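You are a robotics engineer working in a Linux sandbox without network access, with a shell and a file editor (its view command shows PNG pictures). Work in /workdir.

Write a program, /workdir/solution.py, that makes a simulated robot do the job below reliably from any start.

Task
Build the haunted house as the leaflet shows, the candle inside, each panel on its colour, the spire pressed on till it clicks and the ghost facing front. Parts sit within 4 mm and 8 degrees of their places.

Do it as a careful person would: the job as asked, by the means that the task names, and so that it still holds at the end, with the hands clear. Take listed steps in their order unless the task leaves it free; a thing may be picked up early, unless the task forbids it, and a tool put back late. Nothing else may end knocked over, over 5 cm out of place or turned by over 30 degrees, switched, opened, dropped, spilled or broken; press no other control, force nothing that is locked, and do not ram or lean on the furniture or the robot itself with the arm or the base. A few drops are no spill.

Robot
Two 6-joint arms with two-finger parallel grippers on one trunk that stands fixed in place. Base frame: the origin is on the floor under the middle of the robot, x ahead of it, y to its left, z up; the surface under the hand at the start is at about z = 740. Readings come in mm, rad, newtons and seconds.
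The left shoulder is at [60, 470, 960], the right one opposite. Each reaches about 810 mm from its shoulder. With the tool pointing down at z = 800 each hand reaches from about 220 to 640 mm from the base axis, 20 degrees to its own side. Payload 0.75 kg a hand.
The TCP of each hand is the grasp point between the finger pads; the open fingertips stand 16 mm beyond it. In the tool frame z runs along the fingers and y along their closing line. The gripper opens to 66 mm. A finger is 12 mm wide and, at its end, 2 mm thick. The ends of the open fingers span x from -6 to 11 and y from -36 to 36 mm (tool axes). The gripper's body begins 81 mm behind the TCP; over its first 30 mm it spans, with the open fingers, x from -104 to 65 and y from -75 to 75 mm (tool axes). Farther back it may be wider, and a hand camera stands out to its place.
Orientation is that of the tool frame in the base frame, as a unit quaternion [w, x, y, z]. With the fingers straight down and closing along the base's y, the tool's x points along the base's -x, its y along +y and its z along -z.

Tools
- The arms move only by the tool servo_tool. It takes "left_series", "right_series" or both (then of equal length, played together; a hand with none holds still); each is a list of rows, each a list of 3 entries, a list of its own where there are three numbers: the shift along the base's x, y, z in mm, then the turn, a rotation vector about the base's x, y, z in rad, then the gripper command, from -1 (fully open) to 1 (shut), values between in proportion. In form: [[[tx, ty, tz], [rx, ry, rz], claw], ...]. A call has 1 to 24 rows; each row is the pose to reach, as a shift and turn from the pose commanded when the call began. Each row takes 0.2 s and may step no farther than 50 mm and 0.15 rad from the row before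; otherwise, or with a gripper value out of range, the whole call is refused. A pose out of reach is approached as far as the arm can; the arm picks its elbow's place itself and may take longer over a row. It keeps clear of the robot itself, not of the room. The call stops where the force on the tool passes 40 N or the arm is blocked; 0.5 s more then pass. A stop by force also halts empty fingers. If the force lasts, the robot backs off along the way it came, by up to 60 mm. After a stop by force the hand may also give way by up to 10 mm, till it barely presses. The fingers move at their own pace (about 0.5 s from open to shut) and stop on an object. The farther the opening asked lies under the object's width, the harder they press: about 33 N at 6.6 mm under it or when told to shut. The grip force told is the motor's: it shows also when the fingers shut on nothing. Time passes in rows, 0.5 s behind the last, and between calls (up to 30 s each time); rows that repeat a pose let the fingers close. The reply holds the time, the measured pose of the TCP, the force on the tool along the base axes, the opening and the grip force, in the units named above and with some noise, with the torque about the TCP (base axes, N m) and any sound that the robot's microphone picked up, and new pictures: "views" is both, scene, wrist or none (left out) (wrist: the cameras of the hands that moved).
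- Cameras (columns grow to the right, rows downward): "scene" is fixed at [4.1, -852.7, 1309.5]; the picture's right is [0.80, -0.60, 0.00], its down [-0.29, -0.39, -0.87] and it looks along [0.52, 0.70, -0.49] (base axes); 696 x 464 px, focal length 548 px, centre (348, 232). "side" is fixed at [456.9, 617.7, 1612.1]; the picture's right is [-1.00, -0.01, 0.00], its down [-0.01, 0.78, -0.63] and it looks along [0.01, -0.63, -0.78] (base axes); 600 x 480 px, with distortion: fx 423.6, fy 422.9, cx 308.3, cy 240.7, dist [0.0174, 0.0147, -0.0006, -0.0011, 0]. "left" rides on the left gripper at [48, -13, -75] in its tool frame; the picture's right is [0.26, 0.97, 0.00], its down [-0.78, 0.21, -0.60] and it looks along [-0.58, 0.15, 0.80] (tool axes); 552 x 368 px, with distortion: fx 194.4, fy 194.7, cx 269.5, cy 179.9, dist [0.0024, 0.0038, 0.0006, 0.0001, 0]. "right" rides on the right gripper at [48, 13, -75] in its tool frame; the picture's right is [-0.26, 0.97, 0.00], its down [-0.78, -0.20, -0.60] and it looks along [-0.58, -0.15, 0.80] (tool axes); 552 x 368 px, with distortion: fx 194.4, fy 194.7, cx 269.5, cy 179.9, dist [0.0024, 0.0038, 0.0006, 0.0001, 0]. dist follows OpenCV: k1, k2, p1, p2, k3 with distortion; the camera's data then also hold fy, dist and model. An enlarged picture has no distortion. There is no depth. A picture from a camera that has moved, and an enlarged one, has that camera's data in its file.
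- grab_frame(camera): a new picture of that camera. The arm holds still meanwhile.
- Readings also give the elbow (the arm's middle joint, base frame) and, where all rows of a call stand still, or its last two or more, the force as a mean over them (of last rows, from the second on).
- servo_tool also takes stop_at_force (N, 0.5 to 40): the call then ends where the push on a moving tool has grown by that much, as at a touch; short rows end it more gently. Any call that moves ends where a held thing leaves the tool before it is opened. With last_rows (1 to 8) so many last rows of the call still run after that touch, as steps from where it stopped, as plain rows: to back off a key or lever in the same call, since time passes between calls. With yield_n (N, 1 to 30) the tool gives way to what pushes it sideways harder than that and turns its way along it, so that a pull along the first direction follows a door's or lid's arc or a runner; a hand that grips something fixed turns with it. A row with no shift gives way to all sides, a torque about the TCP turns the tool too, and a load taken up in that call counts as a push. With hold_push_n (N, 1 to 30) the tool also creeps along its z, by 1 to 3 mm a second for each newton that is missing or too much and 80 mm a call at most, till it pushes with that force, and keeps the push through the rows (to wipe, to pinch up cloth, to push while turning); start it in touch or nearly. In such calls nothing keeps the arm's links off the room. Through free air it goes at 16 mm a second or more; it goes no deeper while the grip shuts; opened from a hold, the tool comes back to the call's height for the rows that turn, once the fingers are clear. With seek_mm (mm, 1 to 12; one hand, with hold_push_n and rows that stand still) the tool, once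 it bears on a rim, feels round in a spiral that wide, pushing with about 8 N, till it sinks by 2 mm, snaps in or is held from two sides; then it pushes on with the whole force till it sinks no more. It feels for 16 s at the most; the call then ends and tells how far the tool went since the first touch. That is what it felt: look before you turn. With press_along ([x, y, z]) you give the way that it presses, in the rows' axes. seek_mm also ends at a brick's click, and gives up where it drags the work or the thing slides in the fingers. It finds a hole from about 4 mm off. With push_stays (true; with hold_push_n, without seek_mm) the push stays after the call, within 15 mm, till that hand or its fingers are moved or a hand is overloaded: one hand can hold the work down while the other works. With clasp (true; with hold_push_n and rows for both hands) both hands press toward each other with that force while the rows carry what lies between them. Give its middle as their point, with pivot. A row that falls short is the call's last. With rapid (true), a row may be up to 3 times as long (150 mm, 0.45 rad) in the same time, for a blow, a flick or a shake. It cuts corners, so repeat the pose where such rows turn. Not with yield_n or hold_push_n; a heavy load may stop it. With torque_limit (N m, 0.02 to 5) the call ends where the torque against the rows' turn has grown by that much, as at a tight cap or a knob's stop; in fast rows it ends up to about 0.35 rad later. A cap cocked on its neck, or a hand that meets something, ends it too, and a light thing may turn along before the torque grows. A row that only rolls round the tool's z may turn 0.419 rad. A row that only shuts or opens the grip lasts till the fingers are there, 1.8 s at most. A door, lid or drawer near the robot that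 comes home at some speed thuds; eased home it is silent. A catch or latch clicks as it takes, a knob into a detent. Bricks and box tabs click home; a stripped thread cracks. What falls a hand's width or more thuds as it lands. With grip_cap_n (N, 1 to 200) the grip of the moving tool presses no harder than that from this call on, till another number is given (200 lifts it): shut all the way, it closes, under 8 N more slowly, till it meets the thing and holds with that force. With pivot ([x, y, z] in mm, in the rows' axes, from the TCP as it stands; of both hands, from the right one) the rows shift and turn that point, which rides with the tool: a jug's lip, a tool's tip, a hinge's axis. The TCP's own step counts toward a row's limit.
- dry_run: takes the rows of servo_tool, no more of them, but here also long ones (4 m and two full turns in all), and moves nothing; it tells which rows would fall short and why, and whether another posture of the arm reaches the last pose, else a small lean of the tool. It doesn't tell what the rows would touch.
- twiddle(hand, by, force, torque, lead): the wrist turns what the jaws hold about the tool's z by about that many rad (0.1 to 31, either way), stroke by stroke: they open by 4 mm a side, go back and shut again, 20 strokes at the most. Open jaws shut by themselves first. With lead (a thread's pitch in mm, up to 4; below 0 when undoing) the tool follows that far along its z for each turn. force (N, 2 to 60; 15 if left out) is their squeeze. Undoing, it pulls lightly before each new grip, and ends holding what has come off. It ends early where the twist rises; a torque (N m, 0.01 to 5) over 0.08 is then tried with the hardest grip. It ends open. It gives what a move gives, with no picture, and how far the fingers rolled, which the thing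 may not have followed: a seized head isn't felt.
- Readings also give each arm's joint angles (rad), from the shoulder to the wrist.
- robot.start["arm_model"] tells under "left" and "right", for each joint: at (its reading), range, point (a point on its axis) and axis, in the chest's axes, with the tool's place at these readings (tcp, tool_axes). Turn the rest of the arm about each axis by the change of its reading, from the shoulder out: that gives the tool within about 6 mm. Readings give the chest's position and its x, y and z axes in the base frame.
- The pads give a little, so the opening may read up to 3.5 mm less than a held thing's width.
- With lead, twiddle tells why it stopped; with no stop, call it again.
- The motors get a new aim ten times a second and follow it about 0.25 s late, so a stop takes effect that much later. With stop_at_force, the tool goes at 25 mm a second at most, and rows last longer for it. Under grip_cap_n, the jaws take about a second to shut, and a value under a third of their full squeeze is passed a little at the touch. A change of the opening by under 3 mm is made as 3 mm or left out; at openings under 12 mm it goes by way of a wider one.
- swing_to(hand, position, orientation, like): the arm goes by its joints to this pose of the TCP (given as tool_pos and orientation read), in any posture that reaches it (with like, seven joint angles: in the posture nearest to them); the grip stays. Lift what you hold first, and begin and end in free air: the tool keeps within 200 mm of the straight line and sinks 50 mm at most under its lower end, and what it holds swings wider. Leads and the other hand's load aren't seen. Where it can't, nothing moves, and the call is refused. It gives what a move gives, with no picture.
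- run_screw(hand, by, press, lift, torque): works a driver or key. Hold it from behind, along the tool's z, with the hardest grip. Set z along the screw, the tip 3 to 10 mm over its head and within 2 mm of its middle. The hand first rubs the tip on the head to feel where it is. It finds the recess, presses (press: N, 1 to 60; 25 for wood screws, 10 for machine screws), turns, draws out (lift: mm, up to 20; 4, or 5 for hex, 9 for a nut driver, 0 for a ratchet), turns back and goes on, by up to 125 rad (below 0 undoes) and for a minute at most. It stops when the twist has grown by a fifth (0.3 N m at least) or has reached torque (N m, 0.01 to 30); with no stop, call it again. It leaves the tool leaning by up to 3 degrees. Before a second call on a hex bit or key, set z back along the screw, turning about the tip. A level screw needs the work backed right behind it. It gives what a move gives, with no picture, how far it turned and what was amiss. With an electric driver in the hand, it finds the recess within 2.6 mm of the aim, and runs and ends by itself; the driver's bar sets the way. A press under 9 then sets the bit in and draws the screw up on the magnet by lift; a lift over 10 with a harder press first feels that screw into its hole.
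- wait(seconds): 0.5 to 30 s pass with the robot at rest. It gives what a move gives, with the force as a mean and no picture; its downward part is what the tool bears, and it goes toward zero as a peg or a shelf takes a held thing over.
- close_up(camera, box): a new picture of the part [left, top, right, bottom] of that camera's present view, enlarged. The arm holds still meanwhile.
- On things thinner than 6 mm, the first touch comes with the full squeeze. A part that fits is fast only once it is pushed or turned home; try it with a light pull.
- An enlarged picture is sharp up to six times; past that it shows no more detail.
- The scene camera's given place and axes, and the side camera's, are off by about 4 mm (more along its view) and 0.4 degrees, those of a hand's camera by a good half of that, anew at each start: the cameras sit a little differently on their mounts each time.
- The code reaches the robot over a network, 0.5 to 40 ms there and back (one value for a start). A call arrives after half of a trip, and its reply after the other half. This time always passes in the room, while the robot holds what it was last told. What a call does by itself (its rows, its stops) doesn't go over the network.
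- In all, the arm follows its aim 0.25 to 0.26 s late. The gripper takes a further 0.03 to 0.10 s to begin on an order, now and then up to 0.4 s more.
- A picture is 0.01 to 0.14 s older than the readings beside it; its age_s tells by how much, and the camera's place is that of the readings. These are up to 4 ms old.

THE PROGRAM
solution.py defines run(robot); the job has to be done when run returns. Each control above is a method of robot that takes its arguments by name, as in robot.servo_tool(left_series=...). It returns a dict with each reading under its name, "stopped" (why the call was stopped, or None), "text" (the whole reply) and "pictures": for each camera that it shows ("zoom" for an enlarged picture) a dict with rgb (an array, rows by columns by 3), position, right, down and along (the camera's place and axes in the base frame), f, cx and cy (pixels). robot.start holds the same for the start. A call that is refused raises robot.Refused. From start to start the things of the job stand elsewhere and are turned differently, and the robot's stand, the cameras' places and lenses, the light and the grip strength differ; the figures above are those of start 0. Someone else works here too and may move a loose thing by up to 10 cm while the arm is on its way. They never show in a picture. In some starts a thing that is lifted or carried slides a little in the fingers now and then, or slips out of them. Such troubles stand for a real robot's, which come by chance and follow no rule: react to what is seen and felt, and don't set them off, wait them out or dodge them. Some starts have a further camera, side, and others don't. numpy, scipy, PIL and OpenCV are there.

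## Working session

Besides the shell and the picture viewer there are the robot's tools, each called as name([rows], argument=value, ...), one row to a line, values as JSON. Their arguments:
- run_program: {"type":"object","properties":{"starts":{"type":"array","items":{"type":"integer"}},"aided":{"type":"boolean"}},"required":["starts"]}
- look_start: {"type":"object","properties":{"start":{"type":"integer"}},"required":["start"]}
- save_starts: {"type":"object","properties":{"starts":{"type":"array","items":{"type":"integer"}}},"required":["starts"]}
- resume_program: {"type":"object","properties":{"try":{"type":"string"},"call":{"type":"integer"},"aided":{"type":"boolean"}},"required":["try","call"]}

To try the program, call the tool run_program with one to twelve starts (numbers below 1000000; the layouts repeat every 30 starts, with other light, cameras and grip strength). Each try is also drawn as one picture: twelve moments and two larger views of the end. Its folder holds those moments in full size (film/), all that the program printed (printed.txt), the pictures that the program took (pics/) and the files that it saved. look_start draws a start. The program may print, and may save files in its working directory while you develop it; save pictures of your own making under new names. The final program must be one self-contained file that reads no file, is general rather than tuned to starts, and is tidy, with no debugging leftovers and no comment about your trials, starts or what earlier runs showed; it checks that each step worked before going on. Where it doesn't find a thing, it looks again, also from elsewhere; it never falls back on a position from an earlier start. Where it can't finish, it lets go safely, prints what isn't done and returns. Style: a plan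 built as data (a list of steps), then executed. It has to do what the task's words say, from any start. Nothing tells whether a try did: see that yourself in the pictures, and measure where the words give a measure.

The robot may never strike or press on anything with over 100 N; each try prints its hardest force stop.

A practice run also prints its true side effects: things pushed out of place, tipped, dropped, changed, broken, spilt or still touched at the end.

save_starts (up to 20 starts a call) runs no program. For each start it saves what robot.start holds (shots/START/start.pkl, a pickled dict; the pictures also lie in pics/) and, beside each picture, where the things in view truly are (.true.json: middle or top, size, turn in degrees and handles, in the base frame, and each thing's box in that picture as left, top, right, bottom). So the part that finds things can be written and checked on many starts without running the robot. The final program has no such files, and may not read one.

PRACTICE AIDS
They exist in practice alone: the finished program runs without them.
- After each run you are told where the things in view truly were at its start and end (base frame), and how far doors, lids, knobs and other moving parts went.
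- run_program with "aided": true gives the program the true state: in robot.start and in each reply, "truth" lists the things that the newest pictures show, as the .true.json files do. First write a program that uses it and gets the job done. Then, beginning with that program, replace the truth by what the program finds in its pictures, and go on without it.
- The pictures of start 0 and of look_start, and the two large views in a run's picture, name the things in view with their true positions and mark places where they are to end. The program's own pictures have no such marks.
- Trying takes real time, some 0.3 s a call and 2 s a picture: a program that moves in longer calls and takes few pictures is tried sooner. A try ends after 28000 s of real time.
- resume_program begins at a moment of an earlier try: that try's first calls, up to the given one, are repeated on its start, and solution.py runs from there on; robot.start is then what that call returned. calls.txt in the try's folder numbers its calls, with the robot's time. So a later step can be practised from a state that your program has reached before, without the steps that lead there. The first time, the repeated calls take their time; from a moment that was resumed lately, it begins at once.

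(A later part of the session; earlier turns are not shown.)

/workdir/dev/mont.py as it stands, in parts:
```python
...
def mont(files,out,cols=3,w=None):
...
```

run_program(starts=[183,184,185,186,187,188,189,190,191,192,193,194])

```text
start 183: the program ran to its end; ended at 1476 s after 894 calls; force stops 0; side effects: none; picture: runs/035_start183/film.png
truly, at the start (base frame, mm): haunted house base middle [474.0, -57.0, 761.0], turned -70.0 degrees; battery candle middle [280.0, 123.0, 767.0], turned -93.0 degrees; corner post middle [601.0, -284.0, 810.0], turned -95.0 degrees; corner post middle [596.0, -342.0, 810.0], turned -95.0 degrees; corner post middle [590.0, -400.0, 810.0], turned -95.0 degrees; corner post middle [585.0, -457.0, 810.0], turned -95.0 degrees; door panel middle [565.0, 348.0, 795.0], turned -97.0 degrees; bat panel middle [470.0, 359.0, 795.0], turned -97.0 degrees; cat panel middle [613.0, 342.0, 795.0], turned -97.0 degrees; web panel middle [517.0, 353.0, 795.0], turned -97.0 degrees; ceiling plate middle [338.0, 343.0, 784.0], turned -3.0 degrees; house roof middle [370.0, -473.0, 775.0], turned 81.0 degrees; bare tree middle [601.0, 219.0, 811.0], turned -97.0 degrees; little ghost middle [514.0, -540.0, 773.0], turned -147.0 degrees; picket fence middle [458.0, 235.0, 773.0], turned -97.0 degrees; picket fence middle [529.0, 227.0, 773.0], turned -97.0 degrees
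truly, at the end (base frame, mm): haunted house base middle [413.0, 23.0, 761.0], turned -47.0 degrees; battery candle middle [442.0, 51.0, 785.0], turned -96.0 degrees; corner post middle [371.0, 52.0, 822.0], turned -46.0 degrees; corner post middle [440.0, -21.0, 822.0], turned -47.0 degrees; corner post middle [444.0, 121.0, 822.0], turned -137.0 degrees; corner post middle [513.0, 48.0, 822.0], turned 43.0 degrees; door panel middle [406.0, 16.0, 821.0], turned -47.0 degrees; bat panel middle [476.0, 13.0, 821.0], turned -137.0 degrees; cat panel middle [408.0, 86.0, 821.0], turned 43.0 degrees; web panel middle [479.0, 84.0, 821.0], turned -47.0 degrees; ceiling plate middle [442.0, 50.0, 916.0], turned -47.0 degrees; house roof middle [442.0, 49.0, 913.0], turned -137.0 degrees; bare tree middle [368.0, 129.0, 823.0], turned -47.0 degrees; little ghost middle [467.0, -72.0, 792.0], turned -47.0 degrees; picket fence middle [285.0, 19.0, 785.0], turned -47.0 degrees; picket fence middle [402.0, -104.0, 785.0], turned -47.0 degrees
there is no way to move the fence 1; trying again
there is no way to move the fence 1; trying again
The haunted house is built.

start 184: the program ran to its end; ended at 1533 s after 938 calls; force stops 0; side effects: none; picture: runs/035_start184/film.png
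truly, at the start (base frame, mm): haunted house base middle [459.0, -9.0, 761.0], turned 84.0 degrees; battery candle middle [333.0, 218.0, 767.0], turned 50.0 degrees; corner post middle [632.0, -273.0, 810.0], turned -98.0 degrees; corner post middle [624.0, -330.0, 810.0], turned -98.0 degrees; corner post middle [615.0, -387.0, 810.0], turned -98.0 degrees; corner post middle [607.0, -445.0, 810.0], turned -98.0 degrees; door panel middle [573.0, 397.0, 795.0], turned -101.0 degrees; bat panel middle [479.0, 416.0, 795.0], turned -101.0 degrees; cat panel middle [621.0, 388.0, 795.0], turned -101.0 degrees; web panel middle [526.0, 406.0, 795.0], turned -101.0 degrees; ceiling plate middle [330.0, 358.0, 784.0], turned -103.0 degrees; house roof middle [408.0, -344.0, 775.0], turned -173.0 degrees; bare tree middle [599.0, 266.0, 811.0], turned -101.0 degrees; little ghost middle [513.0, -510.0, 754.0], turned -8.0 degrees; picket fence middle [458.0, 294.0, 773.0], turned -101.0 degrees; picket fence middle [528.0, 280.0, 773.0], turned -101.0 degrees
truly, at the end (base frame, mm): haunted house base middle [371.0, 48.0, 761.0], turned 81.0 degrees; battery candle middle [331.0, 55.0, 785.0], turned 145.0 degrees; corner post middle [372.0, -3.0, 822.0], turned -9.0 degrees; corner post middle [389.0, 95.0, 822.0], turned -9.0 degrees; corner post middle [274.0, 13.0, 822.0], turned -9.0 degrees; corner post middle [290.0, 112.0, 822.0], turned -10.0 degrees; door panel middle [380.0, 46.0, 821.0], turned 81.0 degrees; bat panel middle [339.0, 104.0, 821.0], turned 171.0 degrees; cat panel middle [322.0, 5.0, 821.0], turned -10.0 degrees; web panel middle [281.0, 62.0, 821.0], turned 81.0 degrees; ceiling plate middle [331.0, 54.0, 916.0], turned 171.0 degrees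; house roof middle [331.0, 55.0, 913.0], turned 171.0 degrees; bare tree middle [314.0, -53.0, 823.0], turned -100.0 degrees; little ghost middle [413.0, 148.0, 792.0], turned 80.0 degrees; picket fence middle [451.0, -52.0, 785.0], turned 81.0 degrees; picket fence middle [478.0, 116.0, 785.0], turned -99.0 degrees
The haunted house is built.

start 185: the program ran to its end; ended at 1411 s after 847 calls; force stops 0; side effects: none; picture: runs/035_start185/film.png
truly, at the start (base frame, mm): haunted house base middle [529.0, 35.0, 761.0], turned -104.0 degrees; battery candle middle [383.0, 261.0, 767.0], turned 61.0 degrees; corner post middle [620.0, -178.0, 810.0], turned -90.0 degrees; corner post middle [620.0, -236.0, 810.0], turned -90.0 degrees; corner post middle [620.0, -294.0, 810.0], turned -90.0 degrees; corner post middle [620.0, -352.0, 810.0], turned -90.0 degrees; door panel middle [591.0, 423.0, 795.0], turned -82.0 degrees; bat panel middle [496.0, 409.0, 795.0], turned -82.0 degrees; cat panel middle [638.0, 430.0, 795.0], turned -82.0 degrees; web panel middle [543.0, 416.0, 795.0], turned -82.0 degrees; ceiling plate middle [357.0, 403.0, 784.0], turned 178.0 degrees; house roof middle [401.0, -374.0, 775.0], turned -138.0 degrees; bare tree middle [659.0, 308.0, 811.0], turned -82.0 degrees; little ghost middle [578.0, -439.0, 773.0], turned 37.0 degrees; picket fence middle [516.0, 287.0, 773.0], turned -82.0 degrees; picket fence middle [587.0, 297.0, 773.0], turned -82.0 degrees
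truly, at the end (base frame, mm): haunted house base middle [408.0, 82.0, 761.0], turned -101.0 degrees; battery candle middle [446.0, 75.0, 785.0], turned -36.0 degrees; corner post middle [408.0, 133.0, 822.0], turned -10.0 degrees; corner post middle [388.0, 35.0, 822.0], turned -13.0 degrees; corner post middle [506.0, 113.0, 822.0], turned -11.0 degrees; corner post middle [486.0, 15.0, 822.0], turned -101.0 degrees; door panel middle [398.0, 84.0, 821.0], turned -101.0 degrees; bat panel middle [437.0, 25.0, 821.0], turned 169.0 degrees; cat panel middle [457.0, 123.0, 821.0], turned -11.0 degrees; web panel middle [496.0, 64.0, 821.0], turned 79.0 degrees; ceiling plate middle [447.0, 74.0, 916.0], turned 79.0 degrees; house roof middle [447.0, 74.0, 913.0], turned -11.0 degrees; bare tree middle [468.0, 179.0, 823.0], turned -101.0 degrees; little ghost middle [362.0, -17.0, 792.0], turned -101.0 degrees; picket fence middle [331.0, 183.0, 785.0], turned -101.0 degrees; picket fence middle [298.0, 17.0, 785.0], turned 79.0 degrees
the yellow panel has slid in the fingers; trying again
The haunted house is built.

start 186: the program ran to its end; ended at 1483 s after 921 calls; force stops 0; side effects: none; picture: runs/035_start186/film.png
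truly, at the start (base frame, mm): haunted house base middle [486.0, -90.0, 761.0], turned -78.0 degrees; battery candle middle [325.0, 113.0, 767.0], turned -28.0 degrees; corner post middle [624.0, -375.0, 810.0], turned -100.0 degrees; corner post middle [615.0, -432.0, 810.0], turned -100.0 degrees; corner post middle [605.0, -489.0, 810.0], turned -100.0 degrees; corner post middle [595.0, -546.0, 810.0], turned -100.0 degrees; door panel middle [568.0, 301.0, 795.0], turned -89.0 degrees; bat panel middle [472.0, 298.0, 795.0], turned -89.0 degrees; cat panel middle [616.0, 302.0, 795.0], turned -89.0 degrees; web panel middle [520.0, 299.0, 795.0], turned -89.0 degrees; ceiling plate middle [328.0, 243.0, 784.0], turned -80.0 degrees; house roof middle [373.0, -427.0, 775.0], turned -111.0 degrees; bare tree middle [621.0, 178.0, 811.0], turned -89.0 degrees; little ghost middle [534.0, -506.0, 780.0], turned -100.0 degrees; picket fence middle [477.0, 175.0, 773.0], turned -89.0 degrees; picket fence middle [549.0, 176.0, 773.0], turned -89.0 degrees
truly, at the end (base frame, mm): haunted house base middle [368.0, -52.0, 761.0], turned -72.0 degrees; battery candle middle [405.0, -39.0, 785.0], turned -57.0 degrees; corner post middle [343.0, -8.0, 822.0], turned -72.0 degrees; corner post middle [374.0, -103.0, 822.0], turned -72.0 degrees; corner post middle [438.0, 24.0, 822.0], turned -72.0 degrees; corner post middle [469.0, -71.0, 822.0], turned -72.0 degrees; door panel middle [359.0, -55.0, 821.0], turned -72.0 degrees; bat panel middle [422.0, -87.0, 821.0], turned -161.0 degrees; cat panel middle [390.0, 8.0, 821.0], turned 18.0 degrees; web panel middle [454.0, -24.0, 821.0], turned 108.0 degrees; ceiling plate middle [406.0, -39.0, 916.0], turned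 18.0 degrees; house roof middle [406.0, -40.0, 913.0], turned 19.0 degrees; bare tree middle [372.0, 63.0, 823.0], turned -71.0 degrees; little ghost middle [378.0, -161.0, 792.0], turned -71.0 degrees; picket fence middle [251.0, -1.0, 785.0], turned -72.0 degrees; picket fence middle [305.0, -164.0, 785.0], turned 108.0 degrees
the fence 2 has slid in the fingers; trying again
the fence 2 does not go in; trying again
The haunted house is built.

start 187: the program ran to its end; ended at 1491 s after 922 calls; force stops 0; side effects: none; picture: runs/035_start187/film.png
truly, at the start (base frame, mm): haunted house base middle [423.0, 6.0, 761.0], turned 81.0 degrees; battery candle middle [311.0, 235.0, 767.0], turned 11.0 degrees; corner post middle [581.0, -215.0, 810.0], turned -75.0 degrees; corner post middle [596.0, -271.0, 810.0], turned -75.0 degrees; corner post middle [611.0, -327.0, 810.0], turned -75.0 degrees; corner post middle [626.0, -383.0, 810.0], turned -75.0 degrees; door panel middle [589.0, 371.0, 795.0], turned -93.0 degrees; bat panel middle [493.0, 376.0, 795.0], turned -93.0 degrees; cat panel middle [637.0, 368.0, 795.0], turned -93.0 degrees; web panel middle [541.0, 374.0, 795.0], turned -93.0 degrees; ceiling plate middle [356.0, 415.0, 784.0], turned -34.0 degrees; house roof middle [321.0, -391.0, 775.0], turned -91.0 degrees; bare tree middle [632.0, 244.0, 811.0], turned -93.0 degrees; little ghost middle [554.0, -372.0, 780.0], turned -75.0 degrees; picket fence middle [488.0, 253.0, 773.0], turned -93.0 degrees; picket fence middle [560.0, 248.0, 773.0], turned -93.0 degrees
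truly, at the end (base frame, mm): haunted house base middle [424.0, 7.0, 761.0], turned 81.0 degrees; battery candle middle [384.0, 14.0, 785.0], turned -14.0 degrees; corner post middle [426.0, -44.0, 822.0], turned -9.0 degrees; corner post middle [442.0, 55.0, 822.0], turned -9.0 degrees; corner post middle [327.0, -29.0, 822.0], turned -10.0 degrees; corner post middle [343.0, 70.0, 822.0], turned -9.0 degrees; door panel middle [434.0, 6.0, 821.0], turned -99.0 degrees; bat panel middle [392.0, 63.0, 821.0], turned -9.0 degrees; cat panel middle [376.0, -37.0, 821.0], turned -9.0 degrees; web panel middle [335.0, 21.0, 821.0], turned -99.0 degrees; ceiling plate middle [384.0, 14.0, 916.0], turned 81.0 degrees; house roof middle [384.0, 14.0, 913.0], turned -99.0 degrees; bare tree middle [367.0, -93.0, 823.0], turned -99.0 degrees; little ghost middle [465.0, 107.0, 792.0], turned 81.0 degrees; picket fence middle [504.0, -92.0, 785.0], turned -99.0 degrees; picket fence middle [531.0, 76.0, 785.0], turned -99.0 degrees
the tree does not go in; trying again
the tree has slid in the fingers; trying again
The haunted house is built.

start 188: the program ran to its end; ended at 1371 s after 849 calls; force stops 0; side effects: none; picture: runs/035_start188/film.png
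truly, at the start (base frame, mm): haunted house base middle [401.0, -45.0, 761.0], turned -2.0 degrees; battery candle middle [287.0, 132.0, 767.0], turned -107.0 degrees; corner post middle [577.0, -325.0, 810.0], turned -92.0 degrees; corner post middle [575.0, -383.0, 810.0], turned -92.0 degrees; corner post middle [572.0, -441.0, 810.0], turned -92.0 degrees; corner post middle [570.0, -499.0, 810.0], turned -92.0 degrees; door panel middle [557.0, 302.0, 795.0], turned -85.0 degrees; bat panel middle [462.0, 294.0, 795.0], turned -85.0 degrees; cat panel middle [605.0, 306.0, 795.0], turned -85.0 degrees; web panel middle [510.0, 298.0, 795.0], turned -85.0 degrees; ceiling plate middle [352.0, 385.0, 784.0], turned 93.0 degrees; house roof middle [371.0, -403.0, 775.0], turned 2.0 degrees; bare tree middle [618.0, 183.0, 811.0], turned -85.0 degrees; little ghost middle [504.0, -467.0, 780.0], turned -92.0 degrees; picket fence middle [475.0, 171.0, 773.0], turned -85.0 degrees; picket fence middle [546.0, 177.0, 773.0], turned -85.0 degrees
truly, at the end (base frame, mm): haunted house base middle [387.0, -13.0, 761.0], turned -1.0 degrees; battery candle middle [387.0, 28.0, 785.0], turned -174.0 degrees; corner post middle [337.0, -21.0, 822.0], turned -1.0 degrees; corner post middle [437.0, -24.0, 822.0], turned -2.0 degrees; corner post middle [339.0, 79.0, 822.0], turned -1.0 degrees; corner post middle [440.0, 76.0, 822.0], turned 89.0 degrees; door panel middle [387.0, -22.0, 821.0], turned -1.0 degrees; bat panel middle [439.0, 26.0, 821.0], turned 89.0 degrees; cat panel middle [338.0, 29.0, 821.0], turned 88.0 degrees; web panel middle [389.0, 77.0, 821.0], turned -1.0 degrees; ceiling plate middle [388.0, 28.0, 916.0], turned -91.0 degrees; house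 roof middle [389.0, 28.0, 913.0], turned 179.0 degrees; bare tree middle [281.0, 30.0, 823.0], turned -1.0 degrees; little ghost middle [493.0, -40.0, 792.0], turned -1.0 degrees; picket fence middle [300.0, -105.0, 785.0], turned -1.0 degrees; picket fence middle [470.0, -110.0, 785.0], turned -1.0 degrees
the purple panel has slid in the fingers; trying again
The haunted house is built.

start 189: the program ran to its end; ended at 1500 s after 929 calls; force stops 0; side effects: none; picture: runs/035_start189/film.png
truly, at the start (base frame, mm): haunted house base middle [430.0, -14.0, 761.0], turned 176.0 degrees; battery candle middle [318.0, 169.0, 767.0], turned -89.0 degrees; corner post middle [521.0, -206.0, 810.0], turned -90.0 degrees; corner post middle [520.0, -264.0, 810.0], turned -90.0 degrees; corner post middle [520.0, -322.0, 810.0], turned -90.0 degrees; corner post middle [520.0, -380.0, 810.0], turned -90.0 degrees; door panel middle [507.0, 345.0, 795.0], turned -89.0 degrees; bat panel middle [411.0, 343.0, 795.0], turned -89.0 degrees; cat panel middle [555.0, 347.0, 795.0], turned -89.0 degrees; web panel middle [459.0, 344.0, 795.0], turned -89.0 degrees; ceiling plate middle [286.0, 366.0, 784.0], turned 84.0 degrees; house roof middle [316.0, -360.0, 775.0], turned -96.0 degrees; bare tree middle [560.0, 223.0, 811.0], turned -89.0 degrees; little ghost middle [519.0, -465.0, 773.0], turned -1.0 degrees; picket fence middle [416.0, 219.0, 773.0], turned -89.0 degrees; picket fence middle [488.0, 221.0, 773.0], turned -89.0 degrees
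truly, at the end (base frame, mm): haunted house base middle [361.0, 12.0, 761.0], turned 170.0 degrees; battery candle middle [353.0, -27.0, 785.0], turned 108.0 degrees; corner post middle [412.0, 13.0, 822.0], turned -10.0 degrees; corner post middle [313.0, 31.0, 822.0], turned -11.0 degrees; corner post middle [394.0, -86.0, 822.0], turned -11.0 degrees; corner post middle [295.0, -68.0, 822.0], turned -10.0 degrees; door panel middle [363.0, 22.0, 821.0], turned 170.0 degrees; bat panel middle [304.0, -18.0, 821.0], turned 80.0 degrees; cat panel middle [403.0, -36.0, 821.0], turned -101.0 degrees; web panel middle [345.0, -76.0, 821.0], turned -10.0 degrees; ceiling plate middle [353.0, -28.0, 916.0], turned -100.0 degrees; house roof middle [353.0, -28.0, 913.0], turned 80.0 degrees; bare tree middle [459.0, -47.0, 823.0], turned 170.0 degrees; little ghost middle [261.0, 56.0, 792.0], turned 169.0 degrees; picket fence middle [461.0, 90.0, 785.0], turned -10.0 degrees; picket fence middle [294.0, 121.0, 785.0], turned -10.0 degrees
the spire is not where it was; trying again
the ghost does not go in; trying again
the ghost does not go in; trying again
the fence 1 has slid in the fingers; trying again
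The haunted house is built.

start 190: the program ran to its end; ended at 1574 s after 996 calls; force stops 0; side effects: none; picture: runs/035_start190/film.png
truly, at the start (base frame, mm): haunted house base middle [503.0, -66.0, 761.0], turned 174.0 degrees; battery candle middle [466.0, 174.0, 767.0], turned 97.0 degrees; corner post middle [620.0, -278.0, 810.0], turned -90.0 degrees; corner post middle [620.0, -336.0, 810.0], turned -90.0 degrees; corner post middle [620.0, -394.0, 810.0], turned -90.0 degrees; corner post middle [620.0, -452.0, 810.0], turned -90.0 degrees; door panel middle [629.0, 325.0, 795.0], turned -87.0 degrees; bat panel middle [533.0, 320.0, 795.0], turned -87.0 degrees; cat panel middle [677.0, 327.0, 795.0], turned -87.0 degrees; web panel middle [581.0, 322.0, 795.0], turned -87.0 degrees; ceiling plate middle [388.0, 342.0, 784.0], turned -73.0 degrees; house roof middle [409.0, -467.0, 775.0], turned -144.0 degrees; bare tree middle [686.0, 203.0, 811.0], turned -87.0 degrees; little ghost middle [553.0, -423.0, 780.0], turned -90.0 degrees; picket fence middle [542.0, 196.0, 773.0], turned -87.0 degrees; picket fence middle [614.0, 200.0, 773.0], turned -87.0 degrees
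truly, at the end (base frame, mm): haunted house base middle [403.0, 38.0, 761.0], turned 163.0 degrees; battery candle middle [391.0, 1.0, 785.0], turned -13.0 degrees; corner post middle [454.0, 34.0, 822.0], turned -17.0 degrees; corner post middle [358.0, 62.0, 822.0], turned -17.0 degrees; corner post middle [424.0, -63.0, 822.0], turned -17.0 degrees; corner post middle [328.0, -33.0, 822.0], turned -17.0 degrees; door panel middle [406.0, 48.0, 821.0], turned -17.0 degrees; bat panel middle [343.0, 15.0, 821.0], turned 73.0 degrees; cat panel middle [440.0, -14.0, 821.0], turned -107.0 degrees; web panel middle [376.0, -48.0, 821.0], turned 163.0 degrees; ceiling plate middle [391.0, 0.0, 916.0], turned 163.0 degrees; house roof middle [392.0, -1.0, 913.0], turned -17.0 degrees; bare tree middle [494.0, -32.0, 823.0], turned -17.0 degrees; little ghost middle [309.0, 93.0, 792.0], turned 163.0 degrees; picket fence middle [512.0, 105.0, 785.0], turned -17.0 degrees; picket fence middle [349.0, 154.0, 785.0], turned -17.0 degrees
the green panel has slid in the fingers; trying again
The haunted house is built.

start 191: the program ran to its end; ended at 1494 s after 894 calls; force stops 0; side effects: none; picture: runs/035_start191/film.png
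truly, at the start (base frame, mm): haunted house base middle [498.0, -22.0, 761.0], turned 14.0 degrees; battery candle middle [290.0, 238.0, 767.0], turned 50.0 degrees; corner post middle [603.0, -253.0, 810.0], turned -80.0 degrees; corner post middle [613.0, -310.0, 810.0], turned -80.0 degrees; corner post middle [623.0, -367.0, 810.0], turned -80.0 degrees; corner post middle [633.0, -424.0, 810.0], turned -80.0 degrees; door panel middle [556.0, 367.0, 795.0], turned -93.0 degrees; bat panel middle [461.0, 373.0, 795.0], turned -93.0 degrees; cat panel middle [604.0, 364.0, 795.0], turned -93.0 degrees; web panel middle [509.0, 370.0, 795.0], turned -93.0 degrees; ceiling plate middle [328.0, 357.0, 784.0], turned -84.0 degrees; house roof middle [356.0, -398.0, 775.0], turned 159.0 degrees; bare tree middle [599.0, 240.0, 811.0], turned -93.0 degrees; little ghost middle [562.0, -407.0, 780.0], turned -80.0 degrees; picket fence middle [455.0, 249.0, 773.0], turned -93.0 degrees; picket fence middle [527.0, 245.0, 773.0], turned -93.0 degrees
truly, at the end (base frame, mm): haunted house base middle [372.0, -93.0, 761.0], turned 30.0 degrees; battery candle middle [351.0, -60.0, 785.0], turned -32.0 degrees; corner post middle [334.0, -127.0, 822.0], turned -58.0 degrees; corner post middle [420.0, -76.0, 822.0], turned -60.0 degrees; corner post middle [283.0, -41.0, 822.0], turned -60.0 degrees; corner post middle [370.0, 10.0, 822.0], turned -59.0 degrees; door panel middle [377.0, -101.0, 821.0], turned 30.0 degrees; bat panel middle [396.0, -33.0, 821.0], turned 120.0 degrees; cat panel middle [309.0, -84.0, 821.0], turned -60.0 degrees; web panel middle [327.0, -16.0, 821.0], turned 31.0 degrees; ceiling plate middle [353.0, -58.0, 916.0], turned 120.0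 degrees; house roof middle [352.0, -58.0, 913.0], turned -60.0 degrees; bare tree middle [259.0, -113.0, 823.0], turned -149.0 degrees; little ghost middle [476.0, -61.0, 792.0], turned 31.0 degrees; picket fence middle [346.0, -218.0, 785.0], turned -150.0 degrees; picket fence middle [493.0, -132.0, 785.0], turned 30.0 degrees
the fence 2 has slid in the fingers; trying again
The haunted house is built.

start 192: the program ran to its end; ended at 1515 s after 921 calls; force stops 0; side effects: none; picture: runs/035_start192/film.png
truly, at the start (base frame, mm): haunted house base middle [515.0, 15.0, 761.0], turned -87.0 degrees; battery candle middle [476.0, 211.0, 767.0], turned 86.0 degrees; corner post middle [620.0, -178.0, 810.0], turned -90.0 degrees; corner post middle [620.0, -236.0, 810.0], turned -90.0 degrees; corner post middle [620.0, -294.0, 810.0], turned -90.0 degrees; corner post middle [620.0, -352.0, 810.0], turned -90.0 degrees; door panel middle [593.0, 472.0, 795.0], turned -87.0 degrees; bat panel middle [497.0, 466.0, 795.0], turned -87.0 degrees; cat panel middle [641.0, 475.0, 795.0], turned -87.0 degrees; web panel middle [545.0, 469.0, 795.0], turned -87.0 degrees; ceiling plate middle [380.0, 401.0, 784.0], turned -79.0 degrees; house roof middle [406.0, -304.0, 775.0], turned -21.0 degrees; bare tree middle [651.0, 351.0, 811.0], turned -87.0 degrees; little ghost middle [447.0, -449.0, 773.0], turned -36.0 degrees; picket fence middle [507.0, 343.0, 773.0], turned -87.0 degrees; picket fence middle [579.0, 347.0, 773.0], turned -87.0 degrees
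truly, at the end (base frame, mm): haunted house base middle [380.0, 45.0, 761.0], turned -83.0 degrees; battery candle middle [418.0, 51.0, 785.0], turned 75.0 degrees; corner post middle [363.0, 93.0, 822.0], turned 7.0 degrees; corner post middle [376.0, -6.0, 822.0], turned 8.0 degrees; corner post middle [462.0, 107.0, 822.0], turned 8.0 degrees; corner post middle [476.0, 7.0, 822.0], turned -82.0 degrees; door panel middle [370.0, 44.0, 821.0], turned 98.0 degrees; bat panel middle [426.0, 1.0, 821.0], turned -172.0 degrees; cat panel middle [413.0, 100.0, 821.0], turned 8.0 degrees; web panel middle [469.0, 57.0, 821.0], turned 98.0 degrees; ceiling plate middle [420.0, 51.0, 916.0], turned -82.0 degrees; house roof middle [420.0, 51.0, 913.0], turned -173.0 degrees; bare tree middle [405.0, 158.0, 823.0], turned -82.0 degrees; little ghost middle [369.0, -63.0, 792.0], turned -82.0 degrees; picket fence middle [275.0, 117.0, 785.0], turned -82.0 degrees; picket fence middle [297.0, -52.0, 785.0], turned -83.0 degrees
the orange panel is not where it was; trying again
the ceiling is not where it was; trying again
the fence 1 has slid in the fingers; trying again
The haunted house is built.

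start 193: the program ran to its end; ended at 1396 s after 866 calls; force stops 0; side effects: none; picture: runs/035_start193/film.png
truly, at the start (base frame, mm): haunted house base middle [493.0, 26.0, 761.0], turned -91.0 degrees; battery candle middle [288.0, 150.0, 767.0], turned -86.0 degrees; corner post middle [594.0, -212.0, 810.0], turned -90.0 degrees; corner post middle [594.0, -270.0, 810.0], turned -90.0 degrees; corner post middle [594.0, -328.0, 810.0], turned -90.0 degrees; corner post middle [594.0, -386.0, 810.0], turned -90.0 degrees; door panel middle [535.0, 379.0, 795.0], turned -89.0 degrees; bat panel middle [439.0, 377.0, 795.0], turned -89.0 degrees; cat panel middle [583.0, 380.0, 795.0], turned -89.0 degrees; web panel middle [487.0, 378.0, 795.0], turned -89.0 degrees; ceiling plate middle [307.0, 337.0, 784.0], turned -171.0 degrees; house roof middle [364.0, -317.0, 775.0], turned -142.0 degrees; bare tree middle [588.0, 256.0, 811.0], turned -89.0 degrees; little ghost middle [406.0, -470.0, 773.0], turned -118.0 degrees; picket fence middle [444.0, 253.0, 773.0], turned -89.0 degrees; picket fence middle [516.0, 255.0, 773.0], turned -89.0 degrees
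truly, at the end (base frame, mm): haunted house base middle [355.0, 40.0, 761.0], turned -88.0 degrees; battery candle middle [394.0, 42.0, 785.0], turned 69.0 degrees; corner post middle [343.0, 90.0, 822.0], turned 2.0 degrees; corner post middle [347.0, -11.0, 822.0], turned 2.0 degrees; corner post middle [443.0, 94.0, 822.0], turned -88.0 degrees; corner post middle [447.0, -7.0, 822.0], turned -88.0 degrees; door panel middle [345.0, 39.0, 821.0], turned -88.0 degrees; bat panel middle [397.0, -9.0, 821.0], turned -178.0 degrees; cat panel middle [393.0, 92.0, 821.0], turned 2.0 degrees; web panel middle [444.0, 44.0, 821.0], turned 92.0 degrees; ceiling plate middle [395.0, 41.0, 916.0], turned 2.0 degrees; house roof middle [395.0, 42.0, 913.0], turned -178.0 degrees; bare tree middle [390.0, 149.0, 823.0], turned -88.0 degrees; little ghost middle [334.0, -67.0, 792.0], turned -87.0 degrees; picket fence middle [257.0, 121.0, 785.0], turned -88.0 degrees; picket fence middle [263.0, -49.0, 785.0], turned -88.0 degrees
the fence 2 does not show in the hand; trying again
The haunted house is built.

start 194: the program ran to its end; ended at 1409 s after 870 calls; force stops 0; side effects: none; picture: runs/035_start194/film.png
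truly, at the start (base frame, mm): haunted house base middle [433.0, 92.0, 761.0], turned -170.0 degrees; battery candle middle [385.0, 317.0, 767.0], turned -138.0 degrees; corner post middle [606.0, -186.0, 810.0], turned -115.0 degrees; corner post middle [582.0, -238.0, 810.0], turned -115.0 degrees; corner post middle [557.0, -291.0, 810.0], turned -115.0 degrees; corner post middle [533.0, -344.0, 810.0], turned -115.0 degrees; door panel middle [564.0, 452.0, 795.0], turned -93.0 degrees; bat panel middle [468.0, 457.0, 795.0], turned -93.0 degrees; cat panel middle [612.0, 450.0, 795.0], turned -93.0 degrees; web panel middle [516.0, 455.0, 795.0], turned -93.0 degrees; ceiling plate middle [332.0, 446.0, 784.0], turned -94.0 degrees; house roof middle [329.0, -332.0, 775.0], turned 83.0 degrees; bare tree middle [608.0, 326.0, 811.0], turned -93.0 degrees; little ghost middle [484.0, -289.0, 780.0], turned -115.0 degrees; picket fence middle [464.0, 333.0, 773.0], turned -93.0 degrees; picket fence middle [536.0, 329.0, 773.0], turned -93.0 degrees
truly, at the end (base frame, mm): haunted house base middle [354.0, 86.0, 761.0], turned -175.0 degrees; battery candle middle [357.0, 46.0, 785.0], turned -178.0 degrees; corner post middle [403.0, 101.0, 822.0], turned 6.0 degrees; corner post middle [303.0, 92.0, 822.0], turned 6.0 degrees; corner post middle [412.0, 1.0, 822.0], turned 6.0 degrees; corner post middle [313.0, -8.0, 822.0], turned 5.0 degrees; door panel middle [353.0, 96.0, 821.0], turned 6.0 degrees; bat panel middle [308.0, 42.0, 821.0], turned -84.0 degrees; cat panel middle [407.0, 51.0, 821.0], turned -85.0 degrees; web panel middle [363.0, -4.0, 821.0], turned -174.0 degrees; ceiling plate middle [357.0, 46.0, 916.0], turned -174.0 degrees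; house roof middle [357.0, 46.0, 913.0], turned -84.0 degrees; bare tree middle [465.0, 57.0, 823.0], turned 5.0 degrees; little ghost middle [246.0, 101.0, 792.0], turned -175.0 degrees; picket fence middle [429.0, 189.0, 785.0], turned 5.0 degrees; picket fence middle [260.0, 173.0, 785.0], turned -175.0 degrees
the pumpkin is not where it was; trying again
The haunted house is built.
```

```bash
cd /workdir; ls runs/035_start187 runs/035_start187/film; python -c "
from PIL import Image
print(Image.open('runs/035_start187/film.png').size)
import glob
for f in sorted(glob.glob('runs/035_start187/film/*'))[-4:]: print(f, Image.open(f).size if f.endswith('png') or f.endswith('jpg') else '')"; grep -c -i 'snap\|click' runs/035_start187/calls.txt; tail -3 runs/035_start187/calls.txt
```

```text
runs/035_start187:
calls.txt
film
film.png
pics
printed.txt
solution.py

runs/035_start187/film:
00_0s.png
01_48s.png
02_104s.png
03_162s.png
04_232s.png
05_348s.png
06_538s.png
07_742s.png
08_919s.png
09_1075s.png
10_1328s.png
11_1491s.png
(1280, 1000)
runs/035_start187/film/08_919s.png (640, 400)
runs/035_start187/film/09_1075s.png (640, 400)
runs/035_start187/film/10_1328s.png (640, 400)
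runs/035_start187/film/11_1491s.png (640, 400)
0
920 1485.9 s close_up
921 1487.3 s servo_tool
922 1490.7 s servo_tool
```

View /workdir/runs/035_start187/film.png

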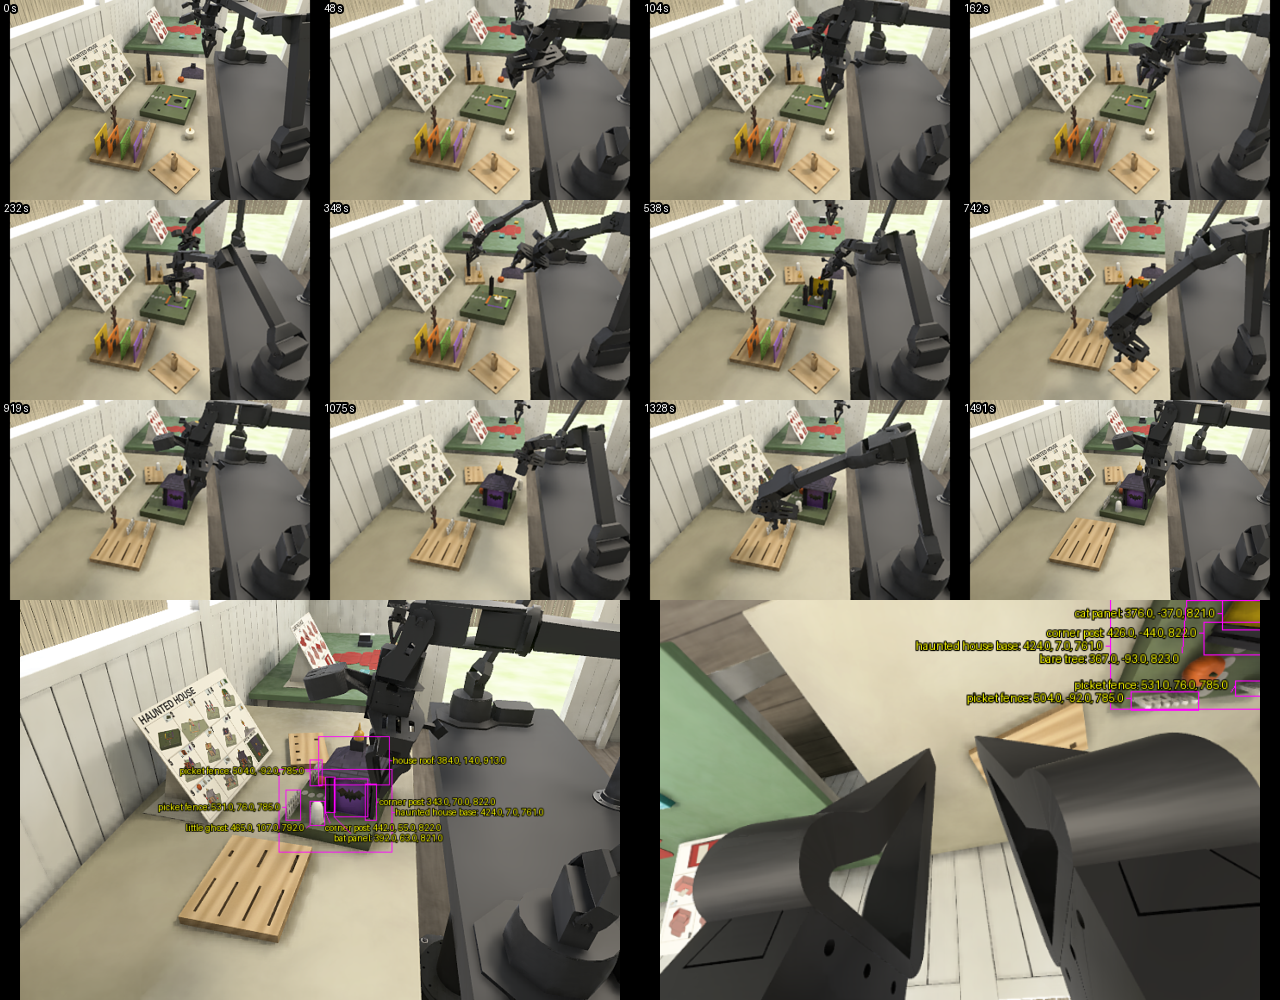

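```bash
cd /workdir; ls runs/035_start187/pics | tail -6; ls runs/035_start187/pics | wc -l; cat dev/mont.py; F=""; for s in 183 184 185 186 187 188; do F="$F $(ls runs/035_start$s/pics/*.png | sort | tail -4 | tr '\n' ' ')"; done; python dev/mont.py /tmp/m1.png 4 400 $F;  F=""; for s in 189 190 191 192 193 194; do F="$F $(ls runs/035_start$s/pics/*.png | sort | tail -4 | tr '\n' ' ')"; done; python dev/mont.py /tmp/m2.png 4 400 $F
```

```text
972_zoom.json
972_zoom.png
977_zoom.json
977_zoom.png
979_zoom.json
979_zoom.png
574
import sys,cv2,numpy as np
def mont(files,out,cols=3,w=None):
    ims=[cv2.imread(f) if isinstance(f,str) else f for f in files]
    if w: ims=[cv2.resize(i,(w,int(i.shape[0]*w/i.shape[1])),interpolation=cv2.INTER_AREA if w<i.shape[1] else cv2.INTER_CUBIC) for i in ims]
    H=max(i.shape[0] for i in ims);W=max(i.shape[1] for i in ims)
    rows=(len(ims)+cols-1)//cols
    o=np.zeros((rows*H,cols*W,3),np.uint8)
    for k,i in enumerate(ims):
        o[k//cols*H:k//cols*H+i.shape[0],k%cols*W:k%cols*W+i.shape[1]]=i
        if isinstance(files[k],str): cv2.putText(o,files[k][-30:],(k%cols*W+3,k//cols*H+14),0,0.45,(0,0,255),1)
    cv2.imwrite(out,o)
if __name__=='__main__':
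    mont(sys.argv[4:],sys.argv[1],int(sys.argv[2]),int(sys.argv[3]) or None)
```

```bash
cd /workdir; cat > dev/ends.sh <<'EOF'
#!/bin/bash
# ends.sh OUT RUN starts... : last three pictures of the program and the last film frame
out=$1; run=$2; shift; shift; F=""
for s in "$@"; do F="$F $(ls runs/${run}_start$s/pics/*.png | sort -V | tail -3 | tr '\n' ' ') $(ls runs/${run}_start$s/film/11_*)"; done
python dev/mont.py $out 4 450 $F
EOF
chmod +x dev/ends.sh; dev/ends.sh /tmp/m1.png 035 183 184 185 186 187 188; dev/ends.sh /tmp/m2.png 035 189 190 191 192 193 194
```

```text
(no output)
```

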